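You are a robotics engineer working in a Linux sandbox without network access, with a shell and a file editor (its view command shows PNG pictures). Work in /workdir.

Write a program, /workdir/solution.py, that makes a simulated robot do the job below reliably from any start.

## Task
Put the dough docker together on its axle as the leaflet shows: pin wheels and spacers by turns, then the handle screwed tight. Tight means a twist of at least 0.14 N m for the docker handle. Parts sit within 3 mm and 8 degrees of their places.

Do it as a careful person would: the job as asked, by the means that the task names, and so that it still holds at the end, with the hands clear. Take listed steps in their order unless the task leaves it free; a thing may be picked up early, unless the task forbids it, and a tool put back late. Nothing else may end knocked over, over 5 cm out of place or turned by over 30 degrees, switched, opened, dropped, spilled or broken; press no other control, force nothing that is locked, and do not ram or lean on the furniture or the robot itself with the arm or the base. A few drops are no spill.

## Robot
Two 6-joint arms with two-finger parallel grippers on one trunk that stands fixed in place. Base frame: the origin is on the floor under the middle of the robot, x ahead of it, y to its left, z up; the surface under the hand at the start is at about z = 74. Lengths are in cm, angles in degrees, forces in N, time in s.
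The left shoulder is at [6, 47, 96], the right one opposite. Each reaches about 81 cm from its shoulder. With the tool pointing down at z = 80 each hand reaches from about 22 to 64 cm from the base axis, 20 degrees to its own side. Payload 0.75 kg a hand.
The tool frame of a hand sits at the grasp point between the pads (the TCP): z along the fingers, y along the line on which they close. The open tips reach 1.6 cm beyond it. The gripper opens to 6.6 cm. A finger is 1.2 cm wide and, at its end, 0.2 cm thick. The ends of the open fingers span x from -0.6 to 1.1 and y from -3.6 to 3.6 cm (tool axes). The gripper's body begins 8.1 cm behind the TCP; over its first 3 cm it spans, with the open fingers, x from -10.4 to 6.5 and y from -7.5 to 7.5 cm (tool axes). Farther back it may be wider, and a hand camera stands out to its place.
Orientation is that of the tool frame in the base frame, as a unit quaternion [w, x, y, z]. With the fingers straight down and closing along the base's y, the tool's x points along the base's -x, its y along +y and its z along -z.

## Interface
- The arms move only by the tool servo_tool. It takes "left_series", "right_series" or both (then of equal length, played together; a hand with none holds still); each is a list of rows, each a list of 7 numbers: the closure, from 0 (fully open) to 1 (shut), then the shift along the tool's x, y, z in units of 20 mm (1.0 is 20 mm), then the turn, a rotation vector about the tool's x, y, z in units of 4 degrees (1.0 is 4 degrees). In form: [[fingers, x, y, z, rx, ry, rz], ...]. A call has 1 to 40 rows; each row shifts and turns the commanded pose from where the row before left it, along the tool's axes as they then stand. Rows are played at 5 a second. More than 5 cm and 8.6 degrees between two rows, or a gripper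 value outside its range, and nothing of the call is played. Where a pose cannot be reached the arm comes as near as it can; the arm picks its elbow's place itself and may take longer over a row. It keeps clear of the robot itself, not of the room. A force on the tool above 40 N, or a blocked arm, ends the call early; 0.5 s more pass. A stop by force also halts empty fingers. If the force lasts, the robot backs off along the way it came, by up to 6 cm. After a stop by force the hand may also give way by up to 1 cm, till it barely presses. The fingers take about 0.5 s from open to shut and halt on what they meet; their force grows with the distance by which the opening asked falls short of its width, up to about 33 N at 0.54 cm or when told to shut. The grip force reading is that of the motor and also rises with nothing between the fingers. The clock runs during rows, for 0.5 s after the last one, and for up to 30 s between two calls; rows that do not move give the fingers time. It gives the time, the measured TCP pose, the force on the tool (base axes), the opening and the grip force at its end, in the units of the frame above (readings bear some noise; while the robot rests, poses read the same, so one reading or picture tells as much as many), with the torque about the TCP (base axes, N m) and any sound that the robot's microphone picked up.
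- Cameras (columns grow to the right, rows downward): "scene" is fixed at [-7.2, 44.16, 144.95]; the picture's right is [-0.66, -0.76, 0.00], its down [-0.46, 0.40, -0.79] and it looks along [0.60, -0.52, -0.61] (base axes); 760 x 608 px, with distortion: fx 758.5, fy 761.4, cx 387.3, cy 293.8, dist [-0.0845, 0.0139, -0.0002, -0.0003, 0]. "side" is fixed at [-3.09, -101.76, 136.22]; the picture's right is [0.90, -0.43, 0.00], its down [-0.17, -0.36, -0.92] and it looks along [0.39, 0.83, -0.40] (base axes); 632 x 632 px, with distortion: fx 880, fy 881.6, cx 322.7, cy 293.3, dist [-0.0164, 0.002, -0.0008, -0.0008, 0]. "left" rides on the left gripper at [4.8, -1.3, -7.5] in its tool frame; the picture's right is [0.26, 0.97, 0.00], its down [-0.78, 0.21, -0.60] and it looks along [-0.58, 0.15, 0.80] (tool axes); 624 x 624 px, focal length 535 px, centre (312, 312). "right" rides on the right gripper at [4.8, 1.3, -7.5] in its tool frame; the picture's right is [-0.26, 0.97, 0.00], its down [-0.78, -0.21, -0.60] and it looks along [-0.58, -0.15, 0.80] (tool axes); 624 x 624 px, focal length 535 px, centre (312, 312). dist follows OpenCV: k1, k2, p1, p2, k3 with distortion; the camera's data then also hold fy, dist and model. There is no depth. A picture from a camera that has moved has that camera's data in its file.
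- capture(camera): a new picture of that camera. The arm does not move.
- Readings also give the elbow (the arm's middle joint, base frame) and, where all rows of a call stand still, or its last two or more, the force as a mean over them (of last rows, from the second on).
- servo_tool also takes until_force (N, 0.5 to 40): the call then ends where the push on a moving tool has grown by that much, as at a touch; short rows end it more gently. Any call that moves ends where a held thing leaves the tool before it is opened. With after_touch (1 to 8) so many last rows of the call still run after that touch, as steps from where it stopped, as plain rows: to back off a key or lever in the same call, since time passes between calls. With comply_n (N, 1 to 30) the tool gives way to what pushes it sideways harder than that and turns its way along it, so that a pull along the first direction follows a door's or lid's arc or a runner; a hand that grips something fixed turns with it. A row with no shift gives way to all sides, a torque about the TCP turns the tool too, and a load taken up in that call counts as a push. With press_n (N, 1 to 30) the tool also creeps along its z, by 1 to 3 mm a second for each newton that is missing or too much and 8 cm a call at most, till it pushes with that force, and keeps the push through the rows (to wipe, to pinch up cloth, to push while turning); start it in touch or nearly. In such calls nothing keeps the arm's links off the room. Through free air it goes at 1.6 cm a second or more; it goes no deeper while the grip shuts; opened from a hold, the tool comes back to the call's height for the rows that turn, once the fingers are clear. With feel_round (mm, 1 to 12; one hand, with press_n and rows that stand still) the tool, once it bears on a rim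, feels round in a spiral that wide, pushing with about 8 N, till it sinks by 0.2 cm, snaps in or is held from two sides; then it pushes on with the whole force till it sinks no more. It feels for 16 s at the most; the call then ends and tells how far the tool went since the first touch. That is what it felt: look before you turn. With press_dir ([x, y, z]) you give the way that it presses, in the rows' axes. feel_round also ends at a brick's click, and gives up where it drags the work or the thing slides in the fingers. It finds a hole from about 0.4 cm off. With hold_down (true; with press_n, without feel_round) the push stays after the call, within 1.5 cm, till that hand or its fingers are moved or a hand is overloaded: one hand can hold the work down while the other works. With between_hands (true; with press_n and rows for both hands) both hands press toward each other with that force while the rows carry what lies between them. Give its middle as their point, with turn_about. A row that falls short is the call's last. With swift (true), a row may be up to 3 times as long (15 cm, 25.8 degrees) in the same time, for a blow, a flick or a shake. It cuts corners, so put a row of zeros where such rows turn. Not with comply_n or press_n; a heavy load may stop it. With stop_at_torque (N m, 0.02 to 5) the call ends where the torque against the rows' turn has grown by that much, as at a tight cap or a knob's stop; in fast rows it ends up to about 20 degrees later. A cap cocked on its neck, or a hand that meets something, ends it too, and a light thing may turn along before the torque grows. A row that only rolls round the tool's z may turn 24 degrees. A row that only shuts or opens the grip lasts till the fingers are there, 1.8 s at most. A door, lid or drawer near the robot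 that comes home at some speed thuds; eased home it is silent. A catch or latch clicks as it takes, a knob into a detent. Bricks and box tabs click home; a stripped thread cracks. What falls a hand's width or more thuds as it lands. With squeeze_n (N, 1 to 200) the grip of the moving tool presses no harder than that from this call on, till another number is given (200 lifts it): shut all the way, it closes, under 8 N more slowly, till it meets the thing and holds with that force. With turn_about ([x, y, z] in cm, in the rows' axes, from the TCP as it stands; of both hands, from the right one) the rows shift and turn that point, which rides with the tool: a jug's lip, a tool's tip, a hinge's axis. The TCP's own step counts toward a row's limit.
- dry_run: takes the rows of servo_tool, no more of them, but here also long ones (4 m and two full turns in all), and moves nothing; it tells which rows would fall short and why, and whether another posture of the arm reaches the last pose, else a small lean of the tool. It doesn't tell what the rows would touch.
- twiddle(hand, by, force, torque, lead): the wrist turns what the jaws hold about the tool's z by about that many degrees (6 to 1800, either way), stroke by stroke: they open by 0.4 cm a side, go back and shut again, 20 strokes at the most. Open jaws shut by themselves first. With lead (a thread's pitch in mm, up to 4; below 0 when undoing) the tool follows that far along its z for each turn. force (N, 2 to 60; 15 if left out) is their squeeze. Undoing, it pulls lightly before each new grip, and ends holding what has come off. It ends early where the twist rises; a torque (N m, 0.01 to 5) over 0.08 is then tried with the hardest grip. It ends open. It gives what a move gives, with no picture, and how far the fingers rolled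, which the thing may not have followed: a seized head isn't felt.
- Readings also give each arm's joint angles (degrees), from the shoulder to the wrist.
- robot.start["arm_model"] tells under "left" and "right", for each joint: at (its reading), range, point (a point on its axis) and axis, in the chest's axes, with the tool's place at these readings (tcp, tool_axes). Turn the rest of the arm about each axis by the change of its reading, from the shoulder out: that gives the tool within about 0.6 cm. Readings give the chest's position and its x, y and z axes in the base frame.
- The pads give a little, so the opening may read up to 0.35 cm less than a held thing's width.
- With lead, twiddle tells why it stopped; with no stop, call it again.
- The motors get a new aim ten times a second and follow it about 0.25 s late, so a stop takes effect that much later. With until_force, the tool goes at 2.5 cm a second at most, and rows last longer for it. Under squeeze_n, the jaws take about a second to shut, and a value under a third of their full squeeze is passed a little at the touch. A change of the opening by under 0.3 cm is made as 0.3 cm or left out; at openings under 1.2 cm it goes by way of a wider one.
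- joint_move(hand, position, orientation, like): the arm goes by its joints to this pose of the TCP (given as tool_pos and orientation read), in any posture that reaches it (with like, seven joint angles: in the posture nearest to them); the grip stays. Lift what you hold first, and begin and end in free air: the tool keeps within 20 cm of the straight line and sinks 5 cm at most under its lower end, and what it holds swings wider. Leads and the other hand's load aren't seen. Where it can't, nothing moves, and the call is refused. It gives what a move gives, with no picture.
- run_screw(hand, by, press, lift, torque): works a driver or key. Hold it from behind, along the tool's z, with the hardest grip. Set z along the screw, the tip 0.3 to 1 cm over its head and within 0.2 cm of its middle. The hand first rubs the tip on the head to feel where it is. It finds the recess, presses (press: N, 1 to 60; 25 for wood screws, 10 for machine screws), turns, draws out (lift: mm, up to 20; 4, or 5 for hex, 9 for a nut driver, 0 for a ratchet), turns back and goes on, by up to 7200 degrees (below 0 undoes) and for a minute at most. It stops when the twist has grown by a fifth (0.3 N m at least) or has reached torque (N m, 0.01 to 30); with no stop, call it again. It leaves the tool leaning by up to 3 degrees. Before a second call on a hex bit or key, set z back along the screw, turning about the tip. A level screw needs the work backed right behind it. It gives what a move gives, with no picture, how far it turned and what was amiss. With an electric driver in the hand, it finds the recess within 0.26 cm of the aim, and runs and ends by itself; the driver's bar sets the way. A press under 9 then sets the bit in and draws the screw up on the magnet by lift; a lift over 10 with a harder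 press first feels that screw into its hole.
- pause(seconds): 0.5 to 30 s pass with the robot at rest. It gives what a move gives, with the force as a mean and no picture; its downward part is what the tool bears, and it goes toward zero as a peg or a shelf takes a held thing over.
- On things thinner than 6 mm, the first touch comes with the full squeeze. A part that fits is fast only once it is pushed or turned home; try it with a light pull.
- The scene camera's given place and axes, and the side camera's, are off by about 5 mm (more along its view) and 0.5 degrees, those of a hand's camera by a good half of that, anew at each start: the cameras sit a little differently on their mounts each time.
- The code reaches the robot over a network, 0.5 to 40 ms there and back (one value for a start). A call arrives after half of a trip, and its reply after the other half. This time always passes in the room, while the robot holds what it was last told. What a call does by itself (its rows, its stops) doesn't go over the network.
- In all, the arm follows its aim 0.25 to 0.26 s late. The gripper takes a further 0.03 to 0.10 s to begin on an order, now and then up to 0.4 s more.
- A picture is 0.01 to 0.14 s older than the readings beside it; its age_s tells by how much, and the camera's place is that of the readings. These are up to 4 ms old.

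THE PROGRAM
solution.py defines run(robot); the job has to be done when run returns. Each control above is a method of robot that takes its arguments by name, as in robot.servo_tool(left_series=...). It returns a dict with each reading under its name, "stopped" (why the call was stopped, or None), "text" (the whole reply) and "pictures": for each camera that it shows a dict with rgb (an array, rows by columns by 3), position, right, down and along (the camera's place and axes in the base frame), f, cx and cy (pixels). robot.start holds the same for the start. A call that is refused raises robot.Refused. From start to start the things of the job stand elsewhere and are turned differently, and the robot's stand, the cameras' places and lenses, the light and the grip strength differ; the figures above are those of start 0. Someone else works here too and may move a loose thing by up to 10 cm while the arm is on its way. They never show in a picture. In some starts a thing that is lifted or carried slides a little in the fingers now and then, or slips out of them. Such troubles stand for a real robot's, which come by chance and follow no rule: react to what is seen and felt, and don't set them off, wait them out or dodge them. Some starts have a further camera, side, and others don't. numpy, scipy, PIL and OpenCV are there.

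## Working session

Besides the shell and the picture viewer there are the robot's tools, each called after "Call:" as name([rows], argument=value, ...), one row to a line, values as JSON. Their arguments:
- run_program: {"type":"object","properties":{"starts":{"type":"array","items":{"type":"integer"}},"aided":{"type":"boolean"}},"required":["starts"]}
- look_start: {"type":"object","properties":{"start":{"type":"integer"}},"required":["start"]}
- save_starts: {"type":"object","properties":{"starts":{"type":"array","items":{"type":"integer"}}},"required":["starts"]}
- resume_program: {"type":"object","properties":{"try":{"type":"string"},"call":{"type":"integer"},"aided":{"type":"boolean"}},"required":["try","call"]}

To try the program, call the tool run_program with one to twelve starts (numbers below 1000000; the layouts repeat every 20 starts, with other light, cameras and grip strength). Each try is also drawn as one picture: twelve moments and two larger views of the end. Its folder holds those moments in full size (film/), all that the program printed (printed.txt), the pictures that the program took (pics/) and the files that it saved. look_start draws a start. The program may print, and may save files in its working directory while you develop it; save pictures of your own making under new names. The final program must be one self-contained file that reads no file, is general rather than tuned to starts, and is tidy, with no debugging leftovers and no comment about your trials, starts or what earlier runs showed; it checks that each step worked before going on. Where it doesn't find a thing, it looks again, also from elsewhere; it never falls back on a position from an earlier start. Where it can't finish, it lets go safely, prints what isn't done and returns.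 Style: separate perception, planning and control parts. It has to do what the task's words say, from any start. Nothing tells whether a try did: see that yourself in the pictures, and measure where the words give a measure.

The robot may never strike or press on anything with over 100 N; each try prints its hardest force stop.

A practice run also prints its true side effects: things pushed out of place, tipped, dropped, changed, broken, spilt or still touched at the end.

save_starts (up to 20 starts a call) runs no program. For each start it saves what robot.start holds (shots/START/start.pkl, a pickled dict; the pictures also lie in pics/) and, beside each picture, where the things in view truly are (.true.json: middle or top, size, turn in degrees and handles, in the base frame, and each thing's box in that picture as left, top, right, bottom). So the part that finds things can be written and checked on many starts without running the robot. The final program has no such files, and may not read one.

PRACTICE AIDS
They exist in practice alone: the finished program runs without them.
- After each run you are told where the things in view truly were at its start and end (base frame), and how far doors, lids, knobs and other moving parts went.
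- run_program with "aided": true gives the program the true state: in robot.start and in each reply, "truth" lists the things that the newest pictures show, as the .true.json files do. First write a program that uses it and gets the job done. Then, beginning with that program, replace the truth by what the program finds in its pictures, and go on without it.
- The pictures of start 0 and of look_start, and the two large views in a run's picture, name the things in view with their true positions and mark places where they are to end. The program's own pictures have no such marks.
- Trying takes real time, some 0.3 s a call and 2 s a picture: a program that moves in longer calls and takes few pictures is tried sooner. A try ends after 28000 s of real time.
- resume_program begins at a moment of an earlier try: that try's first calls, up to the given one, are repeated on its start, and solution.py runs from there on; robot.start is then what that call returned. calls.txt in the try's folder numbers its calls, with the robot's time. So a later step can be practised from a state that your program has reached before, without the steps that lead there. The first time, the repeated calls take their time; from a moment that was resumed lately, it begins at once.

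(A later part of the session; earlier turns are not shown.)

```bash
cd /workdir && cat src/c_outline.py src/d_belief.py
```

```text
# ======================================================================================
# Perception: fitting shapes to the edges in a picture
# ======================================================================================


def sample(image, pixels):
    pixels = np.asarray(pixels, np.float32)
    return cv2.remap(image, pixels[..., 0], pixels[..., 1], cv2.INTER_LINEAR)


class Picture:
    """A picture with its lens and the edges in it."""

    def __init__(self, rgb, focal, centre, radial, screens):
        self.rgb, self.focal, self.centre, self.radial = rgb, focal, centre, radial
        self.screens = screens      # (solid, pose in the camera's frame) of what may stand in the way
        self.size = np.array(rgb.shape[1::-1])
        self.smooth = cv2.GaussianBlur(rgb, (0, 0), 0.9)
        gx = cv2.Sobel(self.smooth, cv2.CV_32F, 1, 0, scale=1 / 8)
        gy = cv2.Sobel(self.smooth, cv2.CV_32F, 0, 1, scale=1 / 8)
        self.tensor = np.dstack([(gx * gx).mean(2), (gx * gy).mean(2), (gy * gy).mean(2)])
        xx, xy, yy = self.tensor.transpose(2, 0, 1)
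        self.grain = float(np.sqrt(np.median(xx + yy))) + 0.3
        around = cv2.GaussianBlur(xx + yy, (0, 0), 2.0)
        self.directions = np.dstack([xx - yy, 2 * xy]) / (0.6 * (xx + yy + around) + 4 * self.grain ** 2)[..., None]

    @classmethod
    def of(cls, data):
        return cls(np.asarray(data["rgb"], np.float32), np.array([data["f"], data.get("fy", data["f"])]),
                   np.array([data["cx"], data["cy"]]) - 0.5, np.array(data.get("dist", (0, 0)), float)[:2], [])

    def halved(self):
        return Picture(cv2.resize(self.rgb, None, fx=0.5, fy=0.5, interpolation=cv2.INTER_AREA),
                       self.focal / 2, (self.centre - 0.5) / 2, self.radial, self.screens)

    def coarse(self, depth):
        """The picture, shrunk till it has at most 18 pixels to the cm at this depth."""
        return self if self.focal[0] / max(depth, 7.5) < 18 else self.halved.coarse(depth)

    def colours(self, points):
        """Hue, saturation and value where some rows of points (camera frame) fall."""
        return cv2.cvtColor(sample(self.smooth, self.project(points)), cv2.COLOR_RGB2HSV).transpose(2, 0, 1)

    def paper_value(self):
        """A brightness between that of the table and that of paper."""
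        _, saturation, value = cv2.cvtColor(self.smooth[::4, ::4], cv2.COLOR_RGB2HSV).transpose(2, 0, 1)
        return max(125.0, 1.5 * np.percentile(np.append(value[saturation < 0.33], 0), 40))

    def project(self, points):
        flat = points[..., :2] / np.maximum(points[..., 2:], 0.5)
        r2 = np.minimum((flat ** 2).sum(-1, keepdims=True), 1.5)
        return flat * (1 + self.radial[0] * r2 + self.radial[1] * r2 ** 2) * self.focal + self.centre

    def contains(self, pixels, border=3):
        return ((pixels >= border) & (pixels <= self.size - 1 - border)).all(axis=-1)

    def shows(self, points):
        """Which points (camera frame) are within the picture and behind none of its screens."""
        seen = self.contains(self.project(points)) & (points[:, 2] > 1)
        for solid, pose in self.screens:
            back = inverse(pose)
            seen[seen] = ~solid.hides(apply(back, points[seen]), back[:3, 3], 0.06)
        return seen


class Outline:
    """Points along the lines of a shape that a picture would show at a pose in the camera's frame."""

    def __init__(self, picture, shape, pose, count=500):
        self.picture = picture
        eye = inverse(pose)[:3, 3]
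        lines = [solid.silhouette(eye) for solid in shape.solids] + list(shape.creases)
        starts = np.vstack([line[:-1] for line in lines])
        steps = np.vstack([np.diff(line, axis=0) for line in lines])
        line_of = np.concatenate([np.full(len(line) - 1, i) for i, line in enumerate(lines)])
        lengths = np.linalg.norm(unit(starts + steps - eye) - unit(starts - eye), axis=1) * picture.focal[0] + 1e-9
        ends = np.cumsum(lengths)
        for spacing in (ends[-1] / count, ends[-1] / count / 5):
            marks = np.arange(0.5, ends[-1], max(2.0, spacing))
            piece = np.searchsorted(ends, marks)
            points = starts[piece] + steps[piece] * (1 - (ends[piece] - marks) / lengths[piece])[:, None]
            seen = np.ones(len(points), bool)
            for solid in shape.solids:
                seen[seen] = ~solid.hides(points[seen], eye, -0.015)
            own = seen.sum()
            seen[seen] = picture.shows(apply(pose, points[seen]))
            if spacing < 2 or seen.sum() > own / 3:
                break
        self.share = seen.sum() / max(own, 1)
        self.points, self.tangents = points[seen], unit(steps[piece][seen])
        self.outer = line_of[piece][seen] < len(shape.solids)
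        self.scant = len(self.points) < 12

    def pixels(self, pose):
        """Where the points fall, and the lines' normals there (outward on silhouettes)."""
        at = self.picture.project(apply(pose, self.points))
        along = unit(self.picture.project(apply(pose, self.points + 0.01 * self.tangents)) - at)
        return at, np.c_[along[:, 1], -along[:, 0]]

    def agreement(self, pose, shifts=np.zeros((1, 3))):
        """For each small shift of the pose and each point, how well an edge there runs along the line."""
        at, normals = self.pixels(pose)
        flow = self.picture.project(apply(pose, self.points) + 0.1 * np.eye(3)[:, None]) - at
        found = sample(self.picture.directions, at + np.tensordot(shifts / 0.1, flow, 1))
        doubled = np.c_[normals[:, 0] ** 2 - normals[:, 1] ** 2, 2 * normals[:, 0] * normals[:, 1]]
        return np.einsum("spk,pk->sp", found, doubled.astype(np.float32))

    def edges(self, pose, reach):
        """The likeliest edge on each point's normal: its place, the normal and a weight."""
        at, normals = self.pixels(pose)
        offsets = np.arange(-reach - 0.5, reach + 0.6, 0.5)
        xx, xy, yy = sample(self.picture.tensor, at[:, None] + normals[:, None] * offsets[:, None]).transpose(2, 0, 1)
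        nx, ny = normals[:, :1], normals[:, 1:]
        across = np.maximum(xx * nx * nx + 2 * xy * nx * ny + yy * ny * ny, 1e-6)
        strength = ndimage.gaussian_filter1d(np.sqrt(across), 0.8, axis=1)
        quality = (across / (xx + yy + 1e-6)) ** 3 * strength / (strength + 5 * self.picture.grain)
        peaks = (strength[:, 1:-1] > strength[:, :-2]) & (strength[:, 1:-1] >= strength[:, 2:])
        merit = peaks * (quality * np.exp(-(offsets / reach) ** 2))[:, 1:-1]
        rows, best = np.arange(len(at)), merit.argmax(axis=1) + 1
        before, peak, after = (strength[rows, best + k] for k in (-1, 0, 1))
        fine = np.clip(0.25 * (after - before) / np.maximum(2 * peak - before - after, 1e-6), -0.25, 0.25)
        return at + normals * (offsets[best] + fine)[:, None], normals, quality[rows, best] * (merit.max(axis=1) > 0)


@dataclass
class Fit:
    """A shape's pose in the camera's frame. The edges alone ask that root @ nudge + rest be zero."""
    pose: np.ndarray
    score: float = 0.0
    share: float = 0.0
    root: np.ndarray = None
    rest: np.ndarray = None

    def rank(self):
        """Sorts the best fit first; the hidden part of an outline counts as a poor match."""
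        return -self.score * self.share - 0.3 * (1 - self.share)


def square_grid(reach, step):
    span = np.arange(-int(reach / step), int(reach / step) + 1) * step
    return np.stack(np.meshgrid(span, span, [0.0]), -1).reshape(-1, 3)


def slide(picture, shape, pose, shifts):
    """The best of some shifts of a shape from a pose."""
    outline = Outline(picture, shape, pose, 160)
    if outline.scant or not len(shifts):
        return Fit(pose)
    scores = outline.agreement(pose, shifts).mean(axis=1)
    return Fit(nudged(pose, shifts[scores.argmax()]), float(scores.max()), outline.share)


def refine(picture, shape, pose, expected, spread, reaches):
    """Draws a shape's outline onto the nearest edges; the pose is held to the expected one by its covariance."""
    stiffness = np.zeros((7, 7))
    stiffness[:6, :6], stiffness[6, 6] = np.linalg.inv(spread), 1 / 0.3 ** 2
    for reach in reaches:
        outline = Outline(picture, shape, pose)
        if outline.scant:
            return Fit(pose)
        edges, normals, quality = outline.edges(pose, reach)
        swell = 0.0     # silhouettes may seem some tenths of a pixel too fat or too thin
        for _ in range(4):
            def gaps(d):
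                return ((picture.project(apply(nudged(pose, d[:3], d[3:]), outline.points)) - edges) * normals).sum(1)
            gap, slope = jacobian(gaps, 6)
            slope = np.c_[slope, outline.outer]
            weight = quality / (1 + ((gap + swell * outline.outer) / (0.3 * reach)) ** 2) ** 2 / (0.5 * reach) ** 2
            hessian, gradient = slope.T @ (slope * weight[:, None]), slope.T @ (weight * gap)
            step = -np.linalg.solve(hessian + stiffness, gradient + stiffness @ np.r_[difference(pose, expected), 0])
            pose, swell = nudged(pose, step[:3], step[3:6]), step[6]
    gradient += hessian[:, :6] @ step[:6]
    coupling = hessian[:6, 6] / (hessian[6, 6] + stiffness[6, 6])
    root = np.linalg.cholesky(hessian[:6, :6] - np.outer(coupling, hessian[6, :6]) + 1e-6 * np.eye(6)).T
    rest = np.linalg.solve(root.T, gradient[:6] - coupling * gradient[6])
    return Fit(pose, float(outline.agreement(pose).mean()), outline.share, root, rest)


def spread_of(shift, turn):
    return np.diag(np.r_[np.ones(3) * shift, np.ones(3) * turn] ** 2)


def guesses(outline, pose, spread, most):
    """Poses that span the likely changes of an outline's form, and sideways shifts that span the rest."""
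    at, normals = outline.pixels(pose)
    flow = jacobian(lambda d: outline.pixels(nudged(pose, d[:3], d[3:]))[0].ravel(), 6)[1]
    root = np.linalg.cholesky(spread)
    drift = np.linalg.lstsq(flow[:, :2], flow @ root, rcond=None)[0]
    warp = np.einsum("pk,pkd->pd", normals, (flow @ root - flow[:, :2] @ drift).reshape(-1, 2, 6))
    _, sizes, ways = np.linalg.svd(warp / np.sqrt(len(at)), full_matrices=False)
    for spacing in 1.4 * 1.15 ** np.arange(30):
        steps = np.maximum(spacing / (sizes[:4] + 1e-6), 0.35)
        grid = np.array(list(itertools.product(*(np.arange(-(2.8 // step), 2.8 // step + 1) * step for step in steps))))
        grid = grid[np.linalg.norm(grid, axis=1) < 2.9]
        if len(grid) <= most:
            break
    pixel = np.sqrt(len(at)) / norm(flow[:, 0])
    shifts = square_grid(min(3 * np.linalg.norm(drift, 2) + 3 * pixel, 60 * pixel), 1.5 * pixel)
    root[:2] -= drift
    return [nudged(pose, d[:3], d[3:]) for d in grid @ ways[:4] @ root.T], shifts


def locate(picture, shape, expected, spread, most=30):
    """The best fit of a shape that is expected at a pose with some covariance, from at most so many guesses."""
    outline = Outline(picture.coarse(expected[2, 3]), shape, expected, 160)
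    if outline.scant:
        return Fit(expected)
    poses, shifts = guesses(outline, expected, spread, most)
    fits = [slide(outline.picture, shape, pose, shifts) for pose in poses]
    for level, count, reaches in ((outline.picture, 3 + most // 30, (4, 2.5)), (picture, 2, (6, 4, 2.5, 2))):
        best = sorted(fits, key=lambda fit: -fit.score)[:count]
        fits = [refine(level, shape, fit.pose, expected, 2 * spread, reaches) for fit in best]
    return max(fits, key=lambda fit: fit.score)


# ======================================================================================
# Perception: what is believed about the hands, the cameras and the things
# ======================================================================================


class Belief:
    """One Gaussian over the corrections to all poses, so that each sighting also calibrates the arm."""

    def __init__(self):
        self.mean, self.cov = np.zeros(0), np.zeros((0, 0))

    def allot(self, count):
        self.mean, self.cov = np.pad(self.mean, (0, count)), np.pad(self.cov, (0, count))
        return np.arange(len(self.mean) - count, len(self.mean))

    def forget(self, slots, spread, keep=0.0):
        """Lets some corrections fade to a share of what they were, and their uncertainty grow toward a spread."""
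        self.mean[slots] *= keep
        self.cov[slots] *= keep
        self.cov[:, slots] *= keep
        self.blur(slots, np.sqrt(1 - keep ** 2) * np.asarray(spread))

    def blur(self, slots, spread):
        self.cov[slots, slots] += np.square(spread)

    def relation(self, frame, seen_from, values):
        """One frame's pose within another, and its slope with respect to the corrections."""
        slots = np.union1d(frame.depends_on(), seen_from.depends_on())
        scatter = np.eye(len(values))[slots]

        def relative(change):
            return inverse(seen_from.pose_at(values + change @ scatter)) @ frame.pose_at(values + change @ scatter)
        pose = relative(np.zeros(len(slots)))
        return pose, jacobian(lambda change: difference(relative(change), pose), len(slots))[1] @ scatter

    def expect(self, frame, camera):
        pose, slope = self.relation(frame, camera, self.mean)
        return pose, slope @ self.cov @ slope.T

    def absorb(self, frame, camera, fit, doubt, gate=np.inf):
        """Takes in a fit whose own error has the covariance doubt, unless it is more surprising than the gate."""
        values, noise = self.mean, 2 * np.eye(6) + fit.root @ doubt @ fit.root.T
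        for _ in range(2):
            pose, slope = self.relation(frame, camera, values)
            slope = fit.root @ slope
            miss = fit.root @ difference(pose, fit.pose) + fit.rest + slope @ (self.mean - values)
            weights = np.linalg.inv(slope @ self.cov @ slope.T + noise)
            gain = self.cov @ slope.T @ weights
            values = self.mean - gain @ miss
        if miss @ weights @ miss > gate:
            return False
        shrink = np.eye(len(values)) - gain @ slope
        self.mean, self.cov = values, shrink @ self.cov @ shrink.T + gain @ noise @ gain.T
        return True


class Frame:
    """A rough pose, in the room or on a hand, with a correction that the belief keeps."""

    def __init__(self, belief, pose, spread, parent=None):
        self.belief, self.slots = belief, belief.allot(6)
        self.put(pose, spread, parent)

    def put(self, pose, spread, parent=None):
        self.rough, self.parent = pose, parent
        self.belief.forget(self.slots, spread)

    def depends_on(self):
        return np.r_[self.slots, self.parent.depends_on()] if self.parent else self.slots

    def local_at(self, values):
        return nudged(self.rough, *values[self.slots].reshape(2, 3))

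    def pose_at(self, values):
        return self.parent.pose_at(values) @ self.local_at(values) if self.parent else self.local_at(values)

    @property
    def local(self):
        return self.local_at(self.belief.mean)

    @property
    def pose(self):
        return self.pose_at(self.belief.mean)

    @property
    def place(self):
        return self.pose[:3, 3]


class Hand:
    """Where a tool truly is: its joints and its base are off by a fixed part and one that varies with posture."""
    FIXED = (0.7, 0.7, 0.7, 2.0, 2.0, 2.0, 0.3, 0.3, 0.3)
    VARYING = (0.1, 0.1, 0.1, 0.35, 0.35, 0.35)

    def __init__(self, belief, chain, joints):
        self.belief, self.chain, self.joints, self.pictured_at = belief, chain, joints, joints
        self.fixed, self.varying = belief.allot(9), belief.allot(6)
        belief.forget(self.fixed, self.FIXED)
        belief.forget(self.varying, self.VARYING)

    def catch_up(self):
        """Lets the varying errors fade by the way that the joints have come since the last picture."""
        way = norm(self.joints - self.pictured_at)
        self.belief.forget(self.varying, self.VARYING, np.exp(-way / 600 - (way / 70) ** 2))
        self.pictured_at = self.joints

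    def depends_on(self):
        return np.r_[self.fixed, self.varying]

    def errors(self, values):
        return values[self.fixed[:6]] + values[self.varying], values[self.fixed[6:]]

    def pose_at(self, values):
        offsets, shift = self.errors(values)
        return nudged(self.chain.forward(self.joints + offsets), shift)

    @property
    def pose(self):
        return self.pose_at(self.belief.mean)

    def posture(self, joints):
        """The tool's true pose and the joints' places at these joint readings."""
        offsets, shift = self.errors(self.belief.mean)
        tool, points, _ = self.chain.frames(joints + offsets)
        return nudged(tool, shift), points + shift

    def joints_for(self, pose, seed=None):
        """The joint readings at which the tool truly has this pose, or None."""
        offsets, shift = self.errors(self.belief.mean)
        joints = self.chain.solve(nudged(pose, -shift), (self.joints if seed is None else seed) + offsets)
        return None if joints is None else joints - offsets
```

```bash
cd /workdir && sed -n 1,268p src/e_scene.py; cat dev/lib.py
```

```text
# ======================================================================================
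# Perception: the scene
# ======================================================================================

WORK_AREA = np.array([[15.0, -70.0], [75.0, 50.0]])     # what the arms can reach of the table lies within


def work_grid(step, z):
    """The middles of square cells that cover the work area, by rows and columns."""
    xs, ys = (np.arange(low + step / 2, high, step) for low, high in WORK_AREA.T)
    return np.stack(np.broadcast_arrays(xs[:, None], ys, z), axis=-1)


def spaced(places, distance):
    """The places in their order, without those that are nearer than the distance to an earlier one."""
    kept = []
    for place in places:
        if all(norm((place - other)[:2]) >= distance for other in kept):
            kept.append(place)
            yield place


class Thing(Frame):
    """A part, the axle or its stand."""

    def __init__(self, belief, kind, pose, spread, parent=None):
        super().__init__(belief, pose, spread, parent)
        self.kind = kind

    @property
    def lowest(self):
        return apply(self.pose, self.kind.bulk.points)[:, 2].min()

    @property
    def support(self):
        """The height of what a loose part rests on: the table, a board or a peg's collar."""
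        levels = np.array([TABLE_HEIGHT, BOARD_HEIGHT, BOARD_HEIGHT + COLLAR_RISE])
        return levels[np.abs(levels - self.lowest - 0.1).argmin()]


class Camera(Frame):
    """A camera in the room or on an arm. One on an arm finds its own place from the fingers in its picture."""

    def __init__(self, belief, data, arm=None):
        pose = make_pose(data["position"], nearest_rotation(np.c_[data["right"], data["down"], data["along"]]))
        self.arm, self.lens, self.calibrated = arm, Picture.of(data), not arm
        if arm:
            super().__init__(belief, inverse(arm.tool) @ pose, [0.6] * 3 + [0.4] * 3, arm.hand)
        else:
            super().__init__(belief, pose, np.zeros(6))
        self.calibrate(self.lens)

    def calibrate(self, picture):
        """Takes the camera's place from the first picture in which both fingers stand out."""
        if not self.calibrated:
            fit = locate(picture, finger_edges(self.arm.width), *self.belief.expect(self.arm.hand, self), most=120)
            self.calibrated = fit.score > 0.8 and self.belief.absorb(self.arm.hand, self, fit, spread_of(0.02, 0.4))

    def would_see(self, points, held):
        """The share of some points, given in the tool's axes, that would show past the fingers and a held part."""
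        into_camera = inverse(self.local)
        self.lens.screens[:] = [(finger, into_camera) for finger in finger_solids(held.kind.width)]
        self.lens.screens.append((held.kind.bulk, into_camera @ held.local))
        return self.lens.shows(apply(into_camera, points)).mean()


class Tabletop:
    """A map of where the table was last seen bare."""
    STEP = 0.5

    def __init__(self):
        self.points = work_grid(self.STEP, TABLE_HEIGHT)
        self.room = np.zeros(self.points.shape[:2])     # how far the bare table goes on round each point

    def note(self, picture, camera):
        points = apply(inverse(camera), self.points)
        seen = picture.shows(points.reshape(-1, 3)).reshape(self.room.shape)
        seen &= np.linalg.norm(points, axis=-1) < 2.2 * (camera[2, 3] - TABLE_HEIGHT)
        bare = np.where(seen, is_table(*picture.colours(points)), self.room > 0)
        self.room = ndimage.distance_transform_edt(bare) * self.STEP

    def bare(self, points):
        cells = (points[:, :2] - self.points[0, 0, :2]) / self.STEP
        return ndimage.map_coordinates(self.room, cells.T, order=1).min() > 0.3


class Scene:
    """What is known of the things: the stand with its axle, the loose parts, the held one and those on the axle."""
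    BOARD_SPAN = 22     # parts within this distance may share a board, and move with it

    def __init__(self, robot, belief, arms):
        self.robot, self.belief, self.tabletop = robot, belief, Tabletop()
        self.cameras = {name: Camera(belief, data, arms.get(name)) for name, data in robot.start["pictures"].items()}
        self.stand = self.axle = self.held = None
        self.loose, self.stack, self.empty_pegs = [], [], []
        self.doubtful = []      # loose parts that need a second look

    def view(self, name):
        return View(self, self.cameras[name], Picture.of(self.robot.capture(camera=name)["pictures"][name]))

    def things(self):
        return [thing for thing in (self.stand, self.axle, self.held, *self.stack, *self.loose) if thing]

    def loose_parts(self, kind):
        return [part for part in self.loose if part.kind is kind]

    def mounted(self, kind):
        return [part for part in self.stack if part.kind is kind]

    def missing(self, kind):
        return (STAND, *ORDER).count(kind) - sum(thing.kind is kind for thing in self.things())

    def hints(self, kinds, fallen):
        """Where the fixed cameras show something like a missing thing. They are too far off to tell more."""
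        views = [self.view(name) for name, camera in self.cameras.items() if not camera.arm]
        for kind, view in itertools.product(kinds, views):
            for fit in view.candidates(kind, fallen):
                if self.missing(kind):
                    yield apply(view.camera.pose, fit.pose[:3, 3])

    def add(self, thing, doubtful):
        if thing.kind is STAND:
            self.stand, self.axle = thing, Thing(self.belief, AXLE, np.eye(4), np.zeros(6), thing)
            self.stir()
        else:
            self.loose.append(thing)
            if doubtful:
                self.doubtful.append(thing)

    def drop(self, *parts):
        self.loose = [part for part in self.loose if part not in parts]
        self.doubtful = [part for part in self.doubtful if part not in parts]

    def neighbours(self, part):
        return [other for other in self.loose if norm(other.place - part.place) < self.BOARD_SPAN]

    def take(self, part, hold, hand):
        """Notes that a loose part is in a hand, which may have shifted its board a little."""
        for other in self.neighbours(part):
            self.belief.blur(other.slots, [0.15, 0.15, 0, 0, 0, 1.0])
        if part.support > BOARD_HEIGHT:
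            self.empty_pegs.append(make_pose([*part.place[:2], part.lowest]))
        self.drop(part)
        part.put(hold, np.zeros(6), hand)
        self.held = part

    def lose(self, part, confirmed=()):
        """Forgets a loose part that is not where it was, and its neighbours unless they are confirmed."""
        self.drop(*(other for other in self.neighbours(part) if other not in confirmed))
        self.empty_pegs = [peg for peg in self.empty_pegs if norm(peg[:3, 3] - part.place) > self.BOARD_SPAN]

    def stir(self, spin=4.0):
        """Allows for the play of the axle in its socket and of the parts on it, after they were touched."""
        self.belief.forget(self.axle.slots, [0.06, 0.06, 0.02, 0.2, 0.2, 0.7], keep=0.6)
        for part in self.stack:
            self.belief.forget(part.slots, [0.08, 0.08, 0.03, 0.4, 0.4, spin], keep=0.6)

    def seat(self, kind):
        """How high above the axle's tip the middle of the next part comes to rest."""
        if kind is HANDLE:
            return HANDLE_CAUGHT
        return sum(2 * part.kind.half for part in self.stack) + kind.half - ROD_LENGTH

    def stagger_error(self):
        """How far the topmost wheel is turned from its place, where its pins stand over the last one's gaps."""
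        if not (wheels := self.mounted(WHEEL)):
            return 0.0
        spin = bearing((inverse(self.stand.pose) @ wheels[-1].pose)[:, 0])
        return wrap(spin - WHEEL.period / 2 * (len(wheels) - 1), WHEEL.period)

    def threaded(self):
        """Whether the axle's tip is within the held part."""
        foot = apply(inverse(self.axle.pose) @ self.held.pose, -UP * self.held.kind.half)
        return foot[2] < -0.4 and norm(foot[:2]) < 0.8

    def obstacles(self, spared=None):
        """Prisms, each with its pose, that enclose what stands, or may stand, on the table."""
        if not self.stand:
            return [(Prism(100, 100, 0, TABLE_HEIGHT + AXLE_LENGTH), np.eye(4))]
        stand = self.stand.pose
        return ([(prism, stand) for prism in STAND_PRISMS] + [(PEG, peg) for peg in self.empty_pegs]
                + [(part.kind.prism, part.pose) for part in self.loose + self.stack if part is not spared])


class View:
    """One picture of the scene, in which known things are sighted and new ones searched for."""
    ENOUGH_FOR_A_HINT, ENOUGH_IF_EXPECTED, ENOUGH_IF_NEW, BEYOND_DOUBT = 0.57, 0.62, 0.72, 0.86     # evidence
    RANGE = 50      # within which a hand's camera is trusted to tell that a thing is there or gone
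    CELL = 5.0

    def __init__(self, scene, camera, picture):
        self.scene, self.belief, self.camera, self.picture = scene, scene.belief, camera, picture
        self.fingers = finger_solids(camera.arm.width) if camera.arm else []
        if camera.arm:
            camera.arm.hand.catch_up()
            camera.calibrate(picture)

    def screen_all_but(self, spared):
        """Lets the fingers and all known things but one hide what lies behind them."""
        into_camera = inverse(self.camera.pose)
        self.picture.screens[:] = [(finger, inverse(self.camera.local)) for finger in self.fingers] + [
            (thing.kind.bulk, into_camera @ thing.pose) for thing in self.scene.things()
            if thing is not spared and {thing, spared} != {self.scene.stand, self.scene.axle}]

    def evidence(self, kind, fit):
        """How well a fit's outline follows the edges. The right colour adds to it, but glare may take that away."""
        patch = apply(fit.pose, kind.patch)
        patch = patch[self.picture.shows(patch)]
        return fit.score + 0.15 * (kind.colour(*self.picture.colours(patch[None])).mean() if len(patch) else 0.8)

    def absorb(self, thing, fit):
        """Takes in a fit. Its distance is less sure than the rest, and a round thing's turn means nothing."""
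        along_ray = np.r_[fit.pose[:3, 3] * (0.015 if thing.kind is AXLE else 0.005), 0, 0, 0]
        about_axis = np.r_[0, 0, 0, fit.pose[:3, 2] * (0 if thing.kind.period else 30)]
        doubt = spread_of(0.015 + 0.0005 * fit.pose[2, 3], 0.4 + 0.02 * fit.pose[2, 3])
        doubt += np.outer(along_ray, along_ray) + np.outer(about_axis, about_axis)
        return self.belief.absorb(thing, self.camera, fit, doubt, gate=40)

    def share(self, thing):
        """How much of a thing's outline this picture should show."""
        self.screen_all_but(thing)
        return Outline(self.picture, thing.kind.shape, inverse(self.camera.pose) @ thing.pose, 160).share

    def sight(self, thing, most=30, enough=ENOUGH_IF_EXPECTED):
        """Looks for a thing where it is believed to be, and corrects the belief; tells whether it is there."""
        self.screen_all_but(thing)
        expected, spread = self.belief.expect(thing, self.camera)
        fit = locate(self.picture, thing.kind.shape, expected, spread + spread_of(0.1, 0.7), most)
        return self.evidence(thing.kind, fit) > enough and self.absorb(thing, fit)

    def sight_axle(self):
        """Sights the axle and the topmost wheel on it; tells whether the place of the tip is confirmed."""
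        seen = self.share(self.scene.axle) > 0.03 and self.sight(self.scene.axle)
        for wheel in self.scene.mounted(WHEEL)[-1:]:
            seen |= self.share(wheel) > 0.25 and self.sight(wheel, 90)
        return seen

    def sight_seated(self, kind, spin=None):
        """Looks for the next part in its seat on the axle, and adds it to the stack if it is there."""
        spread = [0.1, 0.1, 0.3 if kind is HANDLE else 0.04, 1.0, 1.0, 1 + kind.period / (4 if spin is None else 15)]
        part = Thing(self.belief, kind, upright(UP * self.scene.seat(kind), spin or 0.0), spread, self.scene.axle)
        if self.sight(part, 90):
            self.scene.stack.append(part)
            self.sight_axle()
        return part in self.scene.stack

    def scan(self, kind, tipped):
        """Rough fits of a kind in each cell of the work area, where the picture has its colour."""
        into_camera = inverse(self.camera.pose)
        shifts = square_grid(self.CELL / 2 + 0.1, 0.2) @ into_camera[:3, :3].T
        rests = kind.rests(tipped)
        for cell in work_grid(self.CELL, 0.0).reshape(-1, 3):
            for rest in rests:
                pose = into_camera @ nudged(rest, cell)
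                if pose[2, 3] < 8 or not self.picture.contains(self.picture.project(apply(pose, kind.patch[0])), -60):
                    break
                likely = kind.colour(*self.picture.colours(apply(pose, kind.patch) + shifts[:, None])).mean(axis=1)
                if not likely.any():
                    break
                if likely.max() > 0.8:
                    yield slide(self.picture.coarse(pose[2, 3]), kind.shape, pose, shifts[likely > 0.8])

    def on_paper(self, kind, fit):
        around = apply(fit.pose, kind.patch.mean(axis=0)) + ring(1.5 * kind.radius + 0.5, 0, 24)
        _, saturation, value = self.picture.colours(around[None])
        return np.mean((saturation < 0.33) & (value > self.picture.paper_value)) > 0.5

    def fits(self, kind, tipped):
import glob,pickle,sys,time
sys.path.insert(0,'/workdir/dev')
exec(compile(''.join(open(f).read() for f in sorted(glob.glob('/workdir/src/*.py'))),'/workdir/dev/all.py','exec'))
open('/workdir/dev/all.py','w').write(''.join(open(f).read() for f in sorted(glob.glob('/workdir/src/*.py'))))
from truth import truth
from mos import mosaic
np.set_printoptions(precision=2,suppress=True,linewidth=220)
from scipy.spatial.transform import Rotation as Rot
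def lean(pose): return norm(turn_between(pose[:3,2],UP))
def toolpose(r,h):
    q=r[h+'_orientation']; return make_pose(r[h+'_tool_pos'],Rot.from_quat([*q[1:],q[0]]).as_matrix())
def draw(pic,items,k=2,crop=True,pad=25):
    im=cv2.resize(pic.rgb.astype(np.uint8),None,fx=k,fy=k,interpolation=cv2.INTER_CUBIC); P=[]
    for sh,pose in items:
        o=Outline(pic,sh,pose)
        if len(o.points)==0: continue
        at,n=o.pixels(pose); a=o.agreement(pose)[0]; P.append(at)
        for p,s,nn in zip(at,a,n):
            q=((p+.5)*k-.5); cv2.circle(im,tuple(np.round(q*16).astype(int)),14,(0,255,0) if s>.4 else (0,0,255),-1,cv2.LINE_AA,4)
    if crop and P:
        P=np.vstack(P); c=(P.min(0)+P.max(0))/2; r=(P.max(0)-P.min(0)).max()/2+pad; lo=np.maximum(c-r,0)*k; hi=(c+r)*k
        im=im[int(lo[1]):int(hi[1]),int(lo[0]):int(hi[0])]
    return np.ascontiguousarray(im)

class Fake:
    Refused=RuntimeError
    def __init__(s,st): s.start=st
    def capture(s,camera): return s.start
def world(s):
    st=pickle.load(open(f'/workdir/shots/{s}/start.pkl','rb')) if isinstance(s,int) else s
    r=Fake(st); b=Belief(); arms={h:Arm(r,h,b) for h in HANDS}; arms['left'].other=arms['right']; arms['right'].other=arms['left']
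    return Scene(r,b,arms),arms
TN={'pin wheel':'pin wheel','spacer':'spacer','handle':'docker handle',"axle's stand":'docker axle','axle':'docker axle'}

def runpics(run):
    """log + list of pics with rgb loaded lazily via p['file']"""
    d=f'/workdir/runs/{run}'; L=pickle.load(open(d+'/log.pkl','rb'))
    F=[f for f in sorted(glob.glob(d+'/pics/*.png'),key=lambda f:int(f.split('/')[-1].split('_')[0])) if '/000_' not in f]
    assert len(F)==len(L['pics']),(len(F),len(L['pics']))
    for p,f in zip(L['pics'],F): p['file']=f; p['truth']=L['calls'][p['n']-1][2].get('truth')
    return L,{p['n']:p for p in L['pics']}
def picof(p): return Picture.of(dict(p['data'],rgb=cv2.imread(p['file'])[...,::-1].copy()))
def trueworld(s):
    sc,arms=world(s); T=truth(s)
    for a in arms.values(): a.hand.joints=Planner.PARKED
    t=T['docker axle'][0]; sc.add(Thing(sc.belief,STAND,upright([*t['centre'][:2],95],t['yaw']),np.zeros(6)),False)
    for k in KINDS[1:]:
        for t in T[TN[k.name]]: sc.add(Thing(sc.belief,k,upright(t['centre'],t['yaw']),np.zeros(6)),False)
    return sc,arms
```

```bash
cd /workdir && cat src/f_planning.py src/g_control.py
```

```text
# ======================================================================================
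# Planning
# ======================================================================================


def tool_axes(heading, pitch):
    """The axes of a tool that points down, raised by the pitch toward the heading, with its camera behind."""
    return rotation(UP * heading) @ rotation([0, -pitch, 0]) @ np.diag([-1.0, 1.0, -1.0])


def heading_of(tool):
    return bearing(np.cross(tool[:3, 1], UP))


def pitch_of(hold):
    """The pitch that the tool has while a part in this hold is upright."""
    return np.arctan2(-hold[0, 2], -hold[2, 2]) / DEG


def backed(tool, distance):
    return tool @ make_pose([0, 0, -distance])


def gripping(grip, heading, pitch):
    """The tool's pose in the frame of the part that it grips."""
    return make_pose(UP * grip.height, tool_axes(heading, pitch)) @ make_pose([-PAD_MIDDLE, 0, grip.depth - TIP_REACH])


def lowered(tool, kind, hold):
    """The tool's pose, shifted down till the held part or the fingers all but touch the table."""
    lowest = apply(tool, np.vstack([apply(hold, kind.bulk.points), fingertips(kind.opening)]))[:, 2].min()
    return nudged(tool, UP * (TABLE_HEIGHT + 0.15 - lowest))


def row_of_balls(start, end, count):
    """Balls (x, y, z, radius) evenly spaced from one to another."""
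    return np.linspace(np.array(start, float), np.array(end, float), count)


@functools.lru_cache(maxsize=None)
def gripper_balls(width):
    """Balls that fill the gripper, in the tool's axes."""
    balls = [row_of_balls((x, -6.3, -9.4, 1.5), (x, 6.3, -9.4, 1.5), 7) for x in (-2, 0, 2)]
    balls += [row_of_balls((0, 0, -13, 3.4), (0, 0, -20, 4.2), 3),
              row_of_balls((-9, 0, -12.4, 3), (-5, 0, -13.4, 2), 3),
              row_of_balls((5.5, -1.5, -8.4, 1.2), (5.5, 1.5, -8.4, 1.2), 2)]
    for side in (-1, 1):
        balls += [row_of_balls((PAD_MIDDLE, side * (width / 2 + 0.5), -0.2, 0.6),
                               (x, side * (width / 2 + 1.9), -5.8, 1.4), 4) for x in (-2.3, 2.8)]
        balls.append((PAD_MIDDLE, side * (width / 2 + 0.1), TIP_REACH - 0.5, 0.5))
    return np.vstack(balls)


def strain(joints):
    """How near a posture comes to a singular one or to the joints' ends; infinite if it is too near."""
    if joints is None:
        return np.inf
    _, shoulder, elbow, forearm, wrist, roll = joints
    if not (-70 < shoulder < 68 and 22 < elbow < 165 and abs(forearm) < 120 and 14 < wrist < 122 and abs(roll) < 165):
        return np.inf
    near = np.maximum([(42 - elbow) / 11, (32 - wrist) / 10, (wrist - 105) / 12], 0)
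    return float(near @ near + (forearm / 50) ** 2 + (roll / 100) ** 2)


@dataclass
class Choice:
    cost: float
    plan: object


def cheapest(choices):
    best = min(choices, key=lambda choice: choice.cost, default=None)
    return best if best and np.isfinite(best.cost) else None


class Planner:
    """Chooses postures and paths for one arm that keep clear of the things, the table and the other arm."""
    APPROACH = 4.5      # the fingers come at a part along their length from so far
    LIFT = 2.5          # takes a part off its peg
    HOVER = 2.2         # between a part and the axle's tip while both are looked at
    STROKE = 90         # of the wrist as it screws the square handle
    PITCHES = (0, 8, 15, 22, 30, 35, 40, 45, 49)
    PLATFORM = np.array([11.3, -12.0])      # the front edge of the robot's stand, ahead of and above a shoulder
    PARKED = np.array([0.0, -28.0, 123.0, 0.0, 65.0, 0.0])

    def __init__(self, scene, arm):
        self.scene, self.arm, self.hand = scene, arm, arm.hand
        self.camera, self.shoulder = scene.cameras[arm.name], arm.chain.shoulder
        self.failed_grasps = []

    def outward(self, place):
        return bearing(place - self.shoulder)

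    def reach(self, tool):
        """The elbow-up posture that gives the tool this pose, or None."""
        chain = self.arm.chain
        sense, swing = chain.axes[0, 2], self.outward(apply(tool, chain.wrist))
        roll = wrap(swing - heading_of(tool))
        return self.hand.joints_for(tool, np.array([sense * swing, 20, 80, 0, 60, sense * roll]))

    @staticmethod
    def balls(arm, joints, width):
        """The tool's pose, and balls that fill an arm's gripper and forearm."""
        tool, points = arm.hand.posture(joints)
        gripper = gripper_balls(round(width, 1))
        return tool, np.vstack([np.c_[apply(tool, gripper[:, :3]), gripper[:, 3]],
                                row_of_balls((*points[4], 4.0), (*points[2], 4.5), 8)])

    def clearance(self, joints, width=OPENING, spared=None, low=False, load=None, other=PARKED):
        """The least gap from the arm and its load to all but the spared thing; if low, the tips may near the table."""
        tool, balls = self.balls(self.arm, joints, width)
        if load:
            balls = np.vstack([balls, np.pad(apply(tool @ load.local, load.kind.bulk.points), ((0, 0), (0, 1)))])
        centres, radii = balls[:, :3], balls[:, 3]
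        gaps = [np.where((radii < 1) & low, np.inf, centres[:, 2] - BOARD_HEIGHT),
                ((centres - self.shoulder)[:, ::2] - self.PLATFORM).max(axis=1)]
        gaps += [prism.distances(apply(inverse(pose), centres)) for prism, pose in self.scene.obstacles(spared)]
        others = self.balls(self.arm.other, other, OPENING)[1]
        gaps.append((cdist(centres, others[:, :3]) - others[:, 3] - 2.5).min(axis=1))
        return float((np.min(gaps, axis=0) - radii).min())

    def effort(self, tools, least=0.5, **room):
        """The cost of the worst of some poses; infinite if one is out of reach or has less than the least gap."""
        worst = 0.0
        for tool in tools:
            joints = self.reach(tool)
            gap = self.clearance(joints, **room) if np.isfinite(strain(joints)) else -np.inf
            if gap < least:
                return np.inf
            worst = max(worst, strain(joints) + max(least + 1.4 - gap, 0) ** 2)
        return worst

    def detours(self, joints):
        """Postures higher up and nearer to the shoulder than the given one."""
        tool = self.hand.posture(joints)[0]
        inward = -rotation(UP * self.outward(tool[:3, 3]))[:, 0]
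        for rise, pull in ((4, 0), (9, 2), (3, 9), (15, 4), (10, 14), (21, 7), (27, 12)):
            raised = self.reach(nudged(tool, UP * rise + inward * pull))
            if raised is not None:
                raised[3:] = joints[3], np.clip(joints[4] + np.sum(joints[1:3] - raised[1:3]), 24, 115), joints[5]
                if np.isfinite(strain(raised)):
                    yield raised

    def path(self, goal):
        """The shortest way found to a posture on which the gaps widen with the distance from both ends, or None."""
        ends = [self.arm.joints, goal]
        gap = functools.partial(self.clearance, width=self.arm.width, load=self.scene.held, other=self.arm.other.joints)
        places = np.array([self.hand.posture(joints)[0][:3, 3] for joints in ends])
        end_gaps = np.array([gap(joints) for joints in ends])

        def roomy(joints, widening):
            distances = np.linalg.norm(places - self.hand.posture(joints)[0][:3, 3], axis=1)
            return gap(joints) >= min(1 + 10 * widening, *(end_gaps - 0.3 + widening * distances))
        vias = [[[]] + [[via] for via in self.detours(joints)] for joints in ends]
        routes = sorted(([ends[0], *first, *second, goal] for first, second in itertools.product(*vias)),
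                        key=lambda route: np.linalg.norm(np.diff(route, axis=0)[:, :3], axis=1).sum())
        for widening, route in itertools.product((0.2, 0.03), routes):
            if all(roomy(joints, widening) for a, b in itertools.pairwise(route)
                   for joints in np.linspace(a, b, int(norm((b - a) / [1.5, 2, 2, 5, 4, 8])) + 2)):
                return route[1:]
        return None

    def viewpoint(self, place, distance, best_pitch=0, best_turn=0):
        """The best pose of the tool for its camera to see a place from about so far."""
        headroom = BOARD_HEIGHT + (COLLAR_RISE + 2 * HANDLE.half + 3.5) * self.scene.missing(HANDLE)
        choices = []
        for pitch, turn, stretch in itertools.product((0, 12, 24, 36, 48), (0, -25, 25), (1.0, 1.25, 1.5)):
            axes = tool_axes(self.outward(place) + best_turn + turn, pitch)
            tool = make_pose(place - axes @ apply(self.camera.local, unit([0, -0.2, 1]) * distance * stretch), axes)
            if tool[2, 3] > headroom:
                cost = ((pitch - best_pitch) / 20) ** 2 + (turn / 25) ** 2 + 6 * stretch
                choices.append(Choice(cost + self.effort([tool], least=2.5), tool))
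        return cheapest(choices)

    def grasps(self, part, grip, pitch):
        """The choices of a tool's pose, in a part's frame, for one grip and pitch."""
        kind, support = part.kind, part.support
        floor = part.lowest - COLLAR_RISE * (support > BOARD_HEIGHT)
        for face, heading in itertools.product(kind.faces, np.arange(grip.turn, 360, kind.period or 15)):
            grasp = face @ gripping(grip, heading, pitch)
            tool = part.pose @ grasp
            tips = apply(tool, fingertips(kind.opening))
            if tool[2, 2] < -0.6 and tips[:, 2].min() > floor + 0.03:
                risks = sum(norm(difference(tool, failed) / [2, 2, 2, 30, 30, 30]) < 1 for failed in self.failed_grasps)
                risks += support < BOARD_HEIGHT and not self.scene.tabletop.bare(tips)
                tools = [tool, backed(tool, self.APPROACH), nudged(tool, UP * self.LIFT)]
                yield Choice(self.effort(tools, 0.15, width=kind.opening, spared=part, low=True) + 4 * risks, grasp)

    def best_grasp(self, part, pitches, plan_sequel):
        """The grasp that costs least together with what is to follow it."""
        choices = []
        for rank, grip in enumerate(part.kind.grips):
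            for pitch in pitches:
                grasp = cheapest(self.grasps(part, grip, pitch))
                if grasp and (sequel := plan_sequel(part.kind, inverse(gripping(grip, grip.turn, pitch)))):
                    choices.append(Choice(grasp.cost + sequel.cost + rank, grasp.plan))
            if choices and cheapest(choices).cost < rank + 2.5:
                break
        return cheapest(choices)

    def pick(self, part):
        """The best grasp of a part with which it can also be put on the axle."""
        return self.best_grasp(part, self.PITCHES, self.threading)

    def rescue(self, part):
        """The best grasp of a badly lying part with which it can be set down in a better way."""
        return self.best_grasp(part, np.arange(-135, 136, 7.5), self.placing)

    def free_spots(self):
        """Bare places on the table near the stand, well within the reach of the arm that is nearer to it."""
        stand, tabletop = self.scene.stand.place, self.scene.tabletop
        shoulder = min(self.shoulder, self.arm.other.chain.shoulder, key=lambda place: norm(place - stand))
        spots = tabletop.points[tabletop.room > OPENING / 2 + 0.9]
        spots = spots[(spots[:, 0] > shoulder[0] + self.PLATFORM[0] + 10) & (spots[:, 0] < stand[0] + 11)]
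        spots = [spot for spot in spots if norm((spot - stand)[:2]) > 9 and 28 < norm((spot - shoulder)[:2]) < 60]
        return list(itertools.islice(spaced(sorted(spots, key=lambda spot: norm(spot - stand)), 8), 6))

    def placing(self, kind, hold):
        """The best pose of the tool to set a held part down on the table.

        A ring may lean, since it drops flat. A handle that cannot be stood up is laid so that the next grasp can.
        """
        choices, spots, pitch = [], self.free_spots(), pitch_of(hold)
        for leaning in kind.leanings:
            tool = make_pose(axes=rotation(leaning * unit(turn_between(-hold[2, :3], UP)))) @ inverse(hold)
            regrasp = make_pose(axes=rotation([0, pitch - np.copysign(52, pitch), 0]))
            for spot, spin in itertools.product(spots, range(0, 360, 20)):
                goal = lowered(upright(spot, spin) @ tool, kind, hold)
                tools = [goal, backed(goal, self.APPROACH), nudged(goal, UP * self.APPROACH)]
                if leaning == 90:
                    tools += [goal @ regrasp, backed(goal @ regrasp, self.APPROACH)]
                choices.append(Choice(self.effort(tools, width=kind.opening, low=True) + (leaning / 20) ** 2, goal))
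            if cheapest(choices):
                break
        return cheapest(choices)

    def on_axle(self, hold, spin, height):
        """The tool's pose that has a held part on the axle's line, its middle so high above the tip."""
        return self.scene.axle.pose @ upright(UP * height, spin) @ inverse(hold)

    def threading(self, kind, hold):
        """The best spin to put a held part on the axle with; each wheel's pins go over the last one's gaps."""
        pitch = pitch_of(hold)
        first = kind.period / 2 * len(self.scene.mounted(kind))
        choices = []
        for spin in np.arange(0, 360, kind.period if kind is WHEEL else 15) + first:
            tools = [self.on_axle(hold, spin, height + self.HOVER) for height in (kind.half, self.scene.seat(kind))]
            turn = wrap(heading_of(tools[0]) - self.outward(self.scene.axle.place))
            if abs(turn) < 40 and -10 < pitch < kind.most_pitch:     # otherwise the camera cannot guide it
                at_tip, at_seat = (self.effort([tool], least=0.2, width=kind.width) for tool in tools)
                cost = max(at_tip, min(at_seat, 8)) + (turn / 40) ** 2 + ((pitch - kind.pitch) / 15) ** 2
                choices.append(Choice(cost, spin))
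        return cheapest(choices)

    def over_tip(self, part, spin):
        return self.on_axle(part.local, spin, part.kind.half + self.HOVER)

    def beside_tip(self, part, spin):
        """A pose from which the camera gets a second view of the axle's tip past a held part."""
        over = self.over_tip(part, spin)
        tip = apply(self.scene.axle.pose, lathed([(0.5, z) for z in (0, -0.7, -1.4, -3)], 4))
        tools = [nudged(over, rotation(UP * heading_of(over)) @ [ahead, side, -0.6])
                 for ahead in (0, -1.2, -2.4, -3.6) for side in (3.5, -3.5)]
        free = [tool for tool in tools if np.isfinite(self.effort([tool], width=part.kind.width))]

        def merit(tool):
            return self.camera.would_see(apply(inverse(tool), tip), part) - strain(self.reach(tool)) / 10
        return max(free, key=merit, default=over)

    def release_height(self, part, spin):
        """How near to its seat the hand can bring a held ring."""
        for height in np.arange(self.scene.seat(part.kind) + 0.1, -part.kind.half, 0.4):
            if np.isfinite(self.effort([self.on_axle(part.local, spin, height)], least=0.2, width=part.kind.width)):
                return height
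        return -part.kind.half

    def screwing(self):
        """The best hold for turning the handle on the axle, with the middle of a stroke at a spin of zero."""
        outward = self.outward(self.scene.axle.place) - bearing(self.scene.axle.pose[:, 0])
        choices = []
        for pitch, turn in itertools.product(self.PITCHES, (0, -15, 15)):
            hold = inverse(gripping(HANDLE.grips[0], outward + turn, pitch))
            tools = [self.on_axle(hold, share * self.STROKE, HANDLE_CAUGHT) for share in (-0.56, 0, 0.56)]
            tools += [backed(tool, self.APPROACH) for tool in tools]
            choices.append(Choice(self.effort(tools, spared=self.scene.stack[-1]) + (pitch / 15) ** 2, hold))
        return cheapest(choices)


# ======================================================================================
# Control
# ======================================================================================


class Trouble(Exception):
    """A step did not work out."""


class Play:
    """Friction makes a soft joint stand still while its command crosses a band; this tracks and learns the bands."""
    USUAL = np.array([0.42, 1.4, 0.7, 0.25, 0.25, 0.25])

    def __init__(self):
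        self.band = self.USUAL.copy()
        self.slack, self.side = np.zeros(6), np.zeros(6)

    def centre(self):
        self.slack, self.side = np.zeros(6), np.zeros(6)

    def lengthen(self, steps):
        """The commanded steps that make the joints take the wanted ones."""
        slack, commands = self.slack, []
        for step in steps:
            way = np.sign(step) * (np.abs(step) > 0.015)
            extra = way * np.maximum(0.45 * self.band - way * slack, 0)
            slack = np.where(way, way * self.band / 2, slack)
            commands.append(step + extra)
        return commands

    def note(self, commands, moved):
        """Takes in how far the joints have moved under some commanded steps."""
        total, way = np.sum(commands, axis=0), np.zeros(6)
        for command in commands:
            way = np.where(np.abs(command) > 0.015, np.sign(command), way)
        one_way = np.abs(commands).sum(axis=0) < np.abs(total) + 0.05
        followed = (way * moved > 0.06) | ~one_way
        slack = self.slack + total - moved
        turned_back = followed & one_way & (way * self.side < 0) & (np.abs(moved).max() < 6)
        self.band += turned_back * np.clip(0.4 * (way * slack - self.band / 2), -0.2, 0.2)
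        self.band = np.clip(self.band, 0.4 * self.USUAL, 1.9 * self.USUAL)
        self.slack = np.where(followed, way * self.band / 2, slack)
        self.side = np.where(followed, way, self.side)


class Arm:
    """Moves one arm and its gripper. Every move starts from the readings, so errors do not add up."""
    SAG = np.array([0.0, 1.0, 0.3, 0.0, 0.0, 0.0])                  # how far the joints hang beyond their commands
    LEEWAY = np.array([0.3, np.inf, 0.55, np.inf, np.inf, 1.5])     # errors that other joints may make up for
    GUARD = 14                                                      # N at which a move near things is given up

    def __init__(self, robot, name, belief):
        start = robot.start
        self.robot, self.name, self.other = robot, name, None
        self.chain = Chain(start["arm_model"][name],
                           make_pose(start["chest position"], nearest_rotation(np.array(start["chest axes"]).T)))
        self.hand = Hand(belief, self.chain, self.chain.zero)
        self.play, self.closure = Play(), 0.0
        self.read(start)

    @property
    def joints(self):
        return self.hand.joints

    @property
    def tool(self):
        return self.hand.pose

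    @property
    def holding(self):
        return self.closure == 1 and self.width > 1.2

    def grips_squarely(self, kind):
        return abs(self.width - kind.width) < 0.45

    def read(self, reply):
        """Takes in a reply; the coarse joint readings are sharpened with the reading of the tool's pose."""
        def reading(key):
            return np.array(reply[f"{self.name}_{key}"], float)
        joints = reading("joint angles")[self.chain.used]
        tool, slope = self.chain.slope(joints)
        miss = difference(make_pose(reading("tool_pos"), quaternion_axes(reading("orientation"))), tool)
        self.hand.joints = joints + slope.T @ np.linalg.solve(slope @ slope.T + spread_of(0.5, 2.0), miss)
        self.width, self.force, self.torque = float(reading("width")), reading("force"), reading("ft_torque")

    def call(self, control, **arguments):
        """Uses one of the robot's controls, and raises Trouble if the shut fingers are then empty."""
        try:
            reply = getattr(self.robot, control)(**arguments)
        except self.robot.Refused as refusal:
            raise Trouble(f"the robot refused a move ({refusal})") from refusal
        self.read(reply)
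        self.other.read(reply)
        if self.closure == 1 and not self.holding:
            raise Trouble("the part is not between the fingers")
        return reply

    def rows(self, start, end):
        """The row from one commanded posture to the next, or several where one would be too long."""
        change = inverse(self.chain.forward(start)) @ self.chain.forward(end)
        shift, turn = change[:3, 3], rotation_vector(change)
        if norm(shift) > 4.8 or norm(turn) > 8.5:
            return self.rows(start, (start + end) / 2) + self.rows((start + end) / 2, end)
        return [np.r_[self.closure, shift / 2, turn / 4].tolist()]

    def step(self, steps, rest=1, **options):
        """Takes one joint step in each row and then rests for some rows; tells whether nothing stopped it."""
        commands = self.play.lengthen(steps) + [np.zeros(6)] * rest
        before = self.joints
        aims = before + self.play.slack - self.SAG + np.cumsum([np.zeros(6), *commands], axis=0)
        rows = [row for start, end in itertools.pairwise(aims) for row in self.rows(start, end)]
        if self.call("servo_tool", **{f"{self.name}_series": rows}, **options)["stopped"]:
            self.play.centre()
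            self.call("pause", seconds=0.5)     # lets the fingers shut if they have lost their part
            return False
        self.play.note(commands, self.joints - before)
        return True

    def follow(self, path, pace=3.0, turn_pace=7.6, **options):
        """Goes through the postures at so many cm and degrees a row; tells whether nothing stopped it."""
        steps = []
        for start, end in itertools.pairwise([self.joints, *path]):
            poses = map(self.chain.forward, np.linspace(start, end, 5))
            quarters = [difference(b, a) for a, b in itertools.pairwise(poses)]
            count = int(4 * max(max(norm(way[:3]) / pace, norm(way[3:]) / turn_pace) for way in quarters)) + 1
            steps += [(end - start) / count] * count
        return all(self.step(steps[first:first + 33], **options) for first in range(0, len(steps), 33))

    def posture_for(self, tool):
        joints = self.hand.joints_for(tool)
        if joints is None:
            raise Trouble("a place is out of reach")
        return joints

    def glide(self, goal, leg=2.6, pace=0.7):
        """Takes the tool along a straight line in short legs; tells whether nothing held it up."""
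        start = self.tool
        way = difference(goal, start)
        legs = int(norm(way[:3]) / leg) + 1
        for done in range(legs):
            poses = [nudged(start, *(way * (done + share) / legs).reshape(2, 3)) for share in (0.5, 1.0)]
            self.follow([self.posture_for(pose) for pose in poses], pace, until_force=self.GUARD)
            if norm(difference(poses[-1], self.tool)[:3]) > 0.9:
                return False
        return True

    def settle(self, goal, point=(0, 0, 0), within=(0.1, 0.1, 0.15), lift=0.0, tries=8):
        """Creeps up on a pose till a point of the tool is so far above its place; tells whether it got there.

        Base and elbow move in jerks, so the last millimetres are left to the shoulder and the wrist.
        """
        posture, unloaded = self.posture_for(goal), self.force
        wanted = apply(self.chain.forward(posture), point) + UP * lift
        for turn in range(tries + 1):
            tool, points, directions = self.chain.frames(self.joints)
            miss, step = (wanted - apply(tool, point)) / within, posture - self.joints
            step *= np.abs(step) > self.LEEWAY * (1 + 0.15 * turn)
            if turn == tries or (norm(miss) < 1 and not step.any()) or norm(self.force - unloaded) > self.GUARD:
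                break
            slope = (np.cross(directions, apply(tool, point) - points) * DEG / within).T
            for fine in ([3, 4], [1, 3, 4]):
                step[fine] += np.linalg.lstsq(slope[:, fine], miss - slope @ step, rcond=None)[0]
                if norm(miss - slope @ step) < 0.7:
                    break
            self.step([0.85 * step * min(1.0, 3 / np.abs(step).max())], rest=0)
        return norm(miss) < 2

    def sink(self, point, level, push=5.0):
        """Lowers a point of the tool to a level by the shoulder alone, or till it pushes with so many N."""
        unloaded = self.force[2]
        for _ in range(7):
            height = apply(self.tool, point)[2] - level
            if height < 0.12 or self.force[2] - unloaded > push:
                return
            drop_per_degree = -self.chain.slope(self.joints)[1][2, 1]
            self.step([np.eye(6)[1] * min(height, 0.45) / drop_per_degree], rest=0)

    def open(self, width=OPENING):
        if self.closure != 1 - width / OPENING:
            self.closure = 1 - width / OPENING
            self.step([], rest=2)

    def shut(self, squeeze):
        self.closure = 1.0
        self.step([], rest=4, squeeze_n=squeeze)
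```

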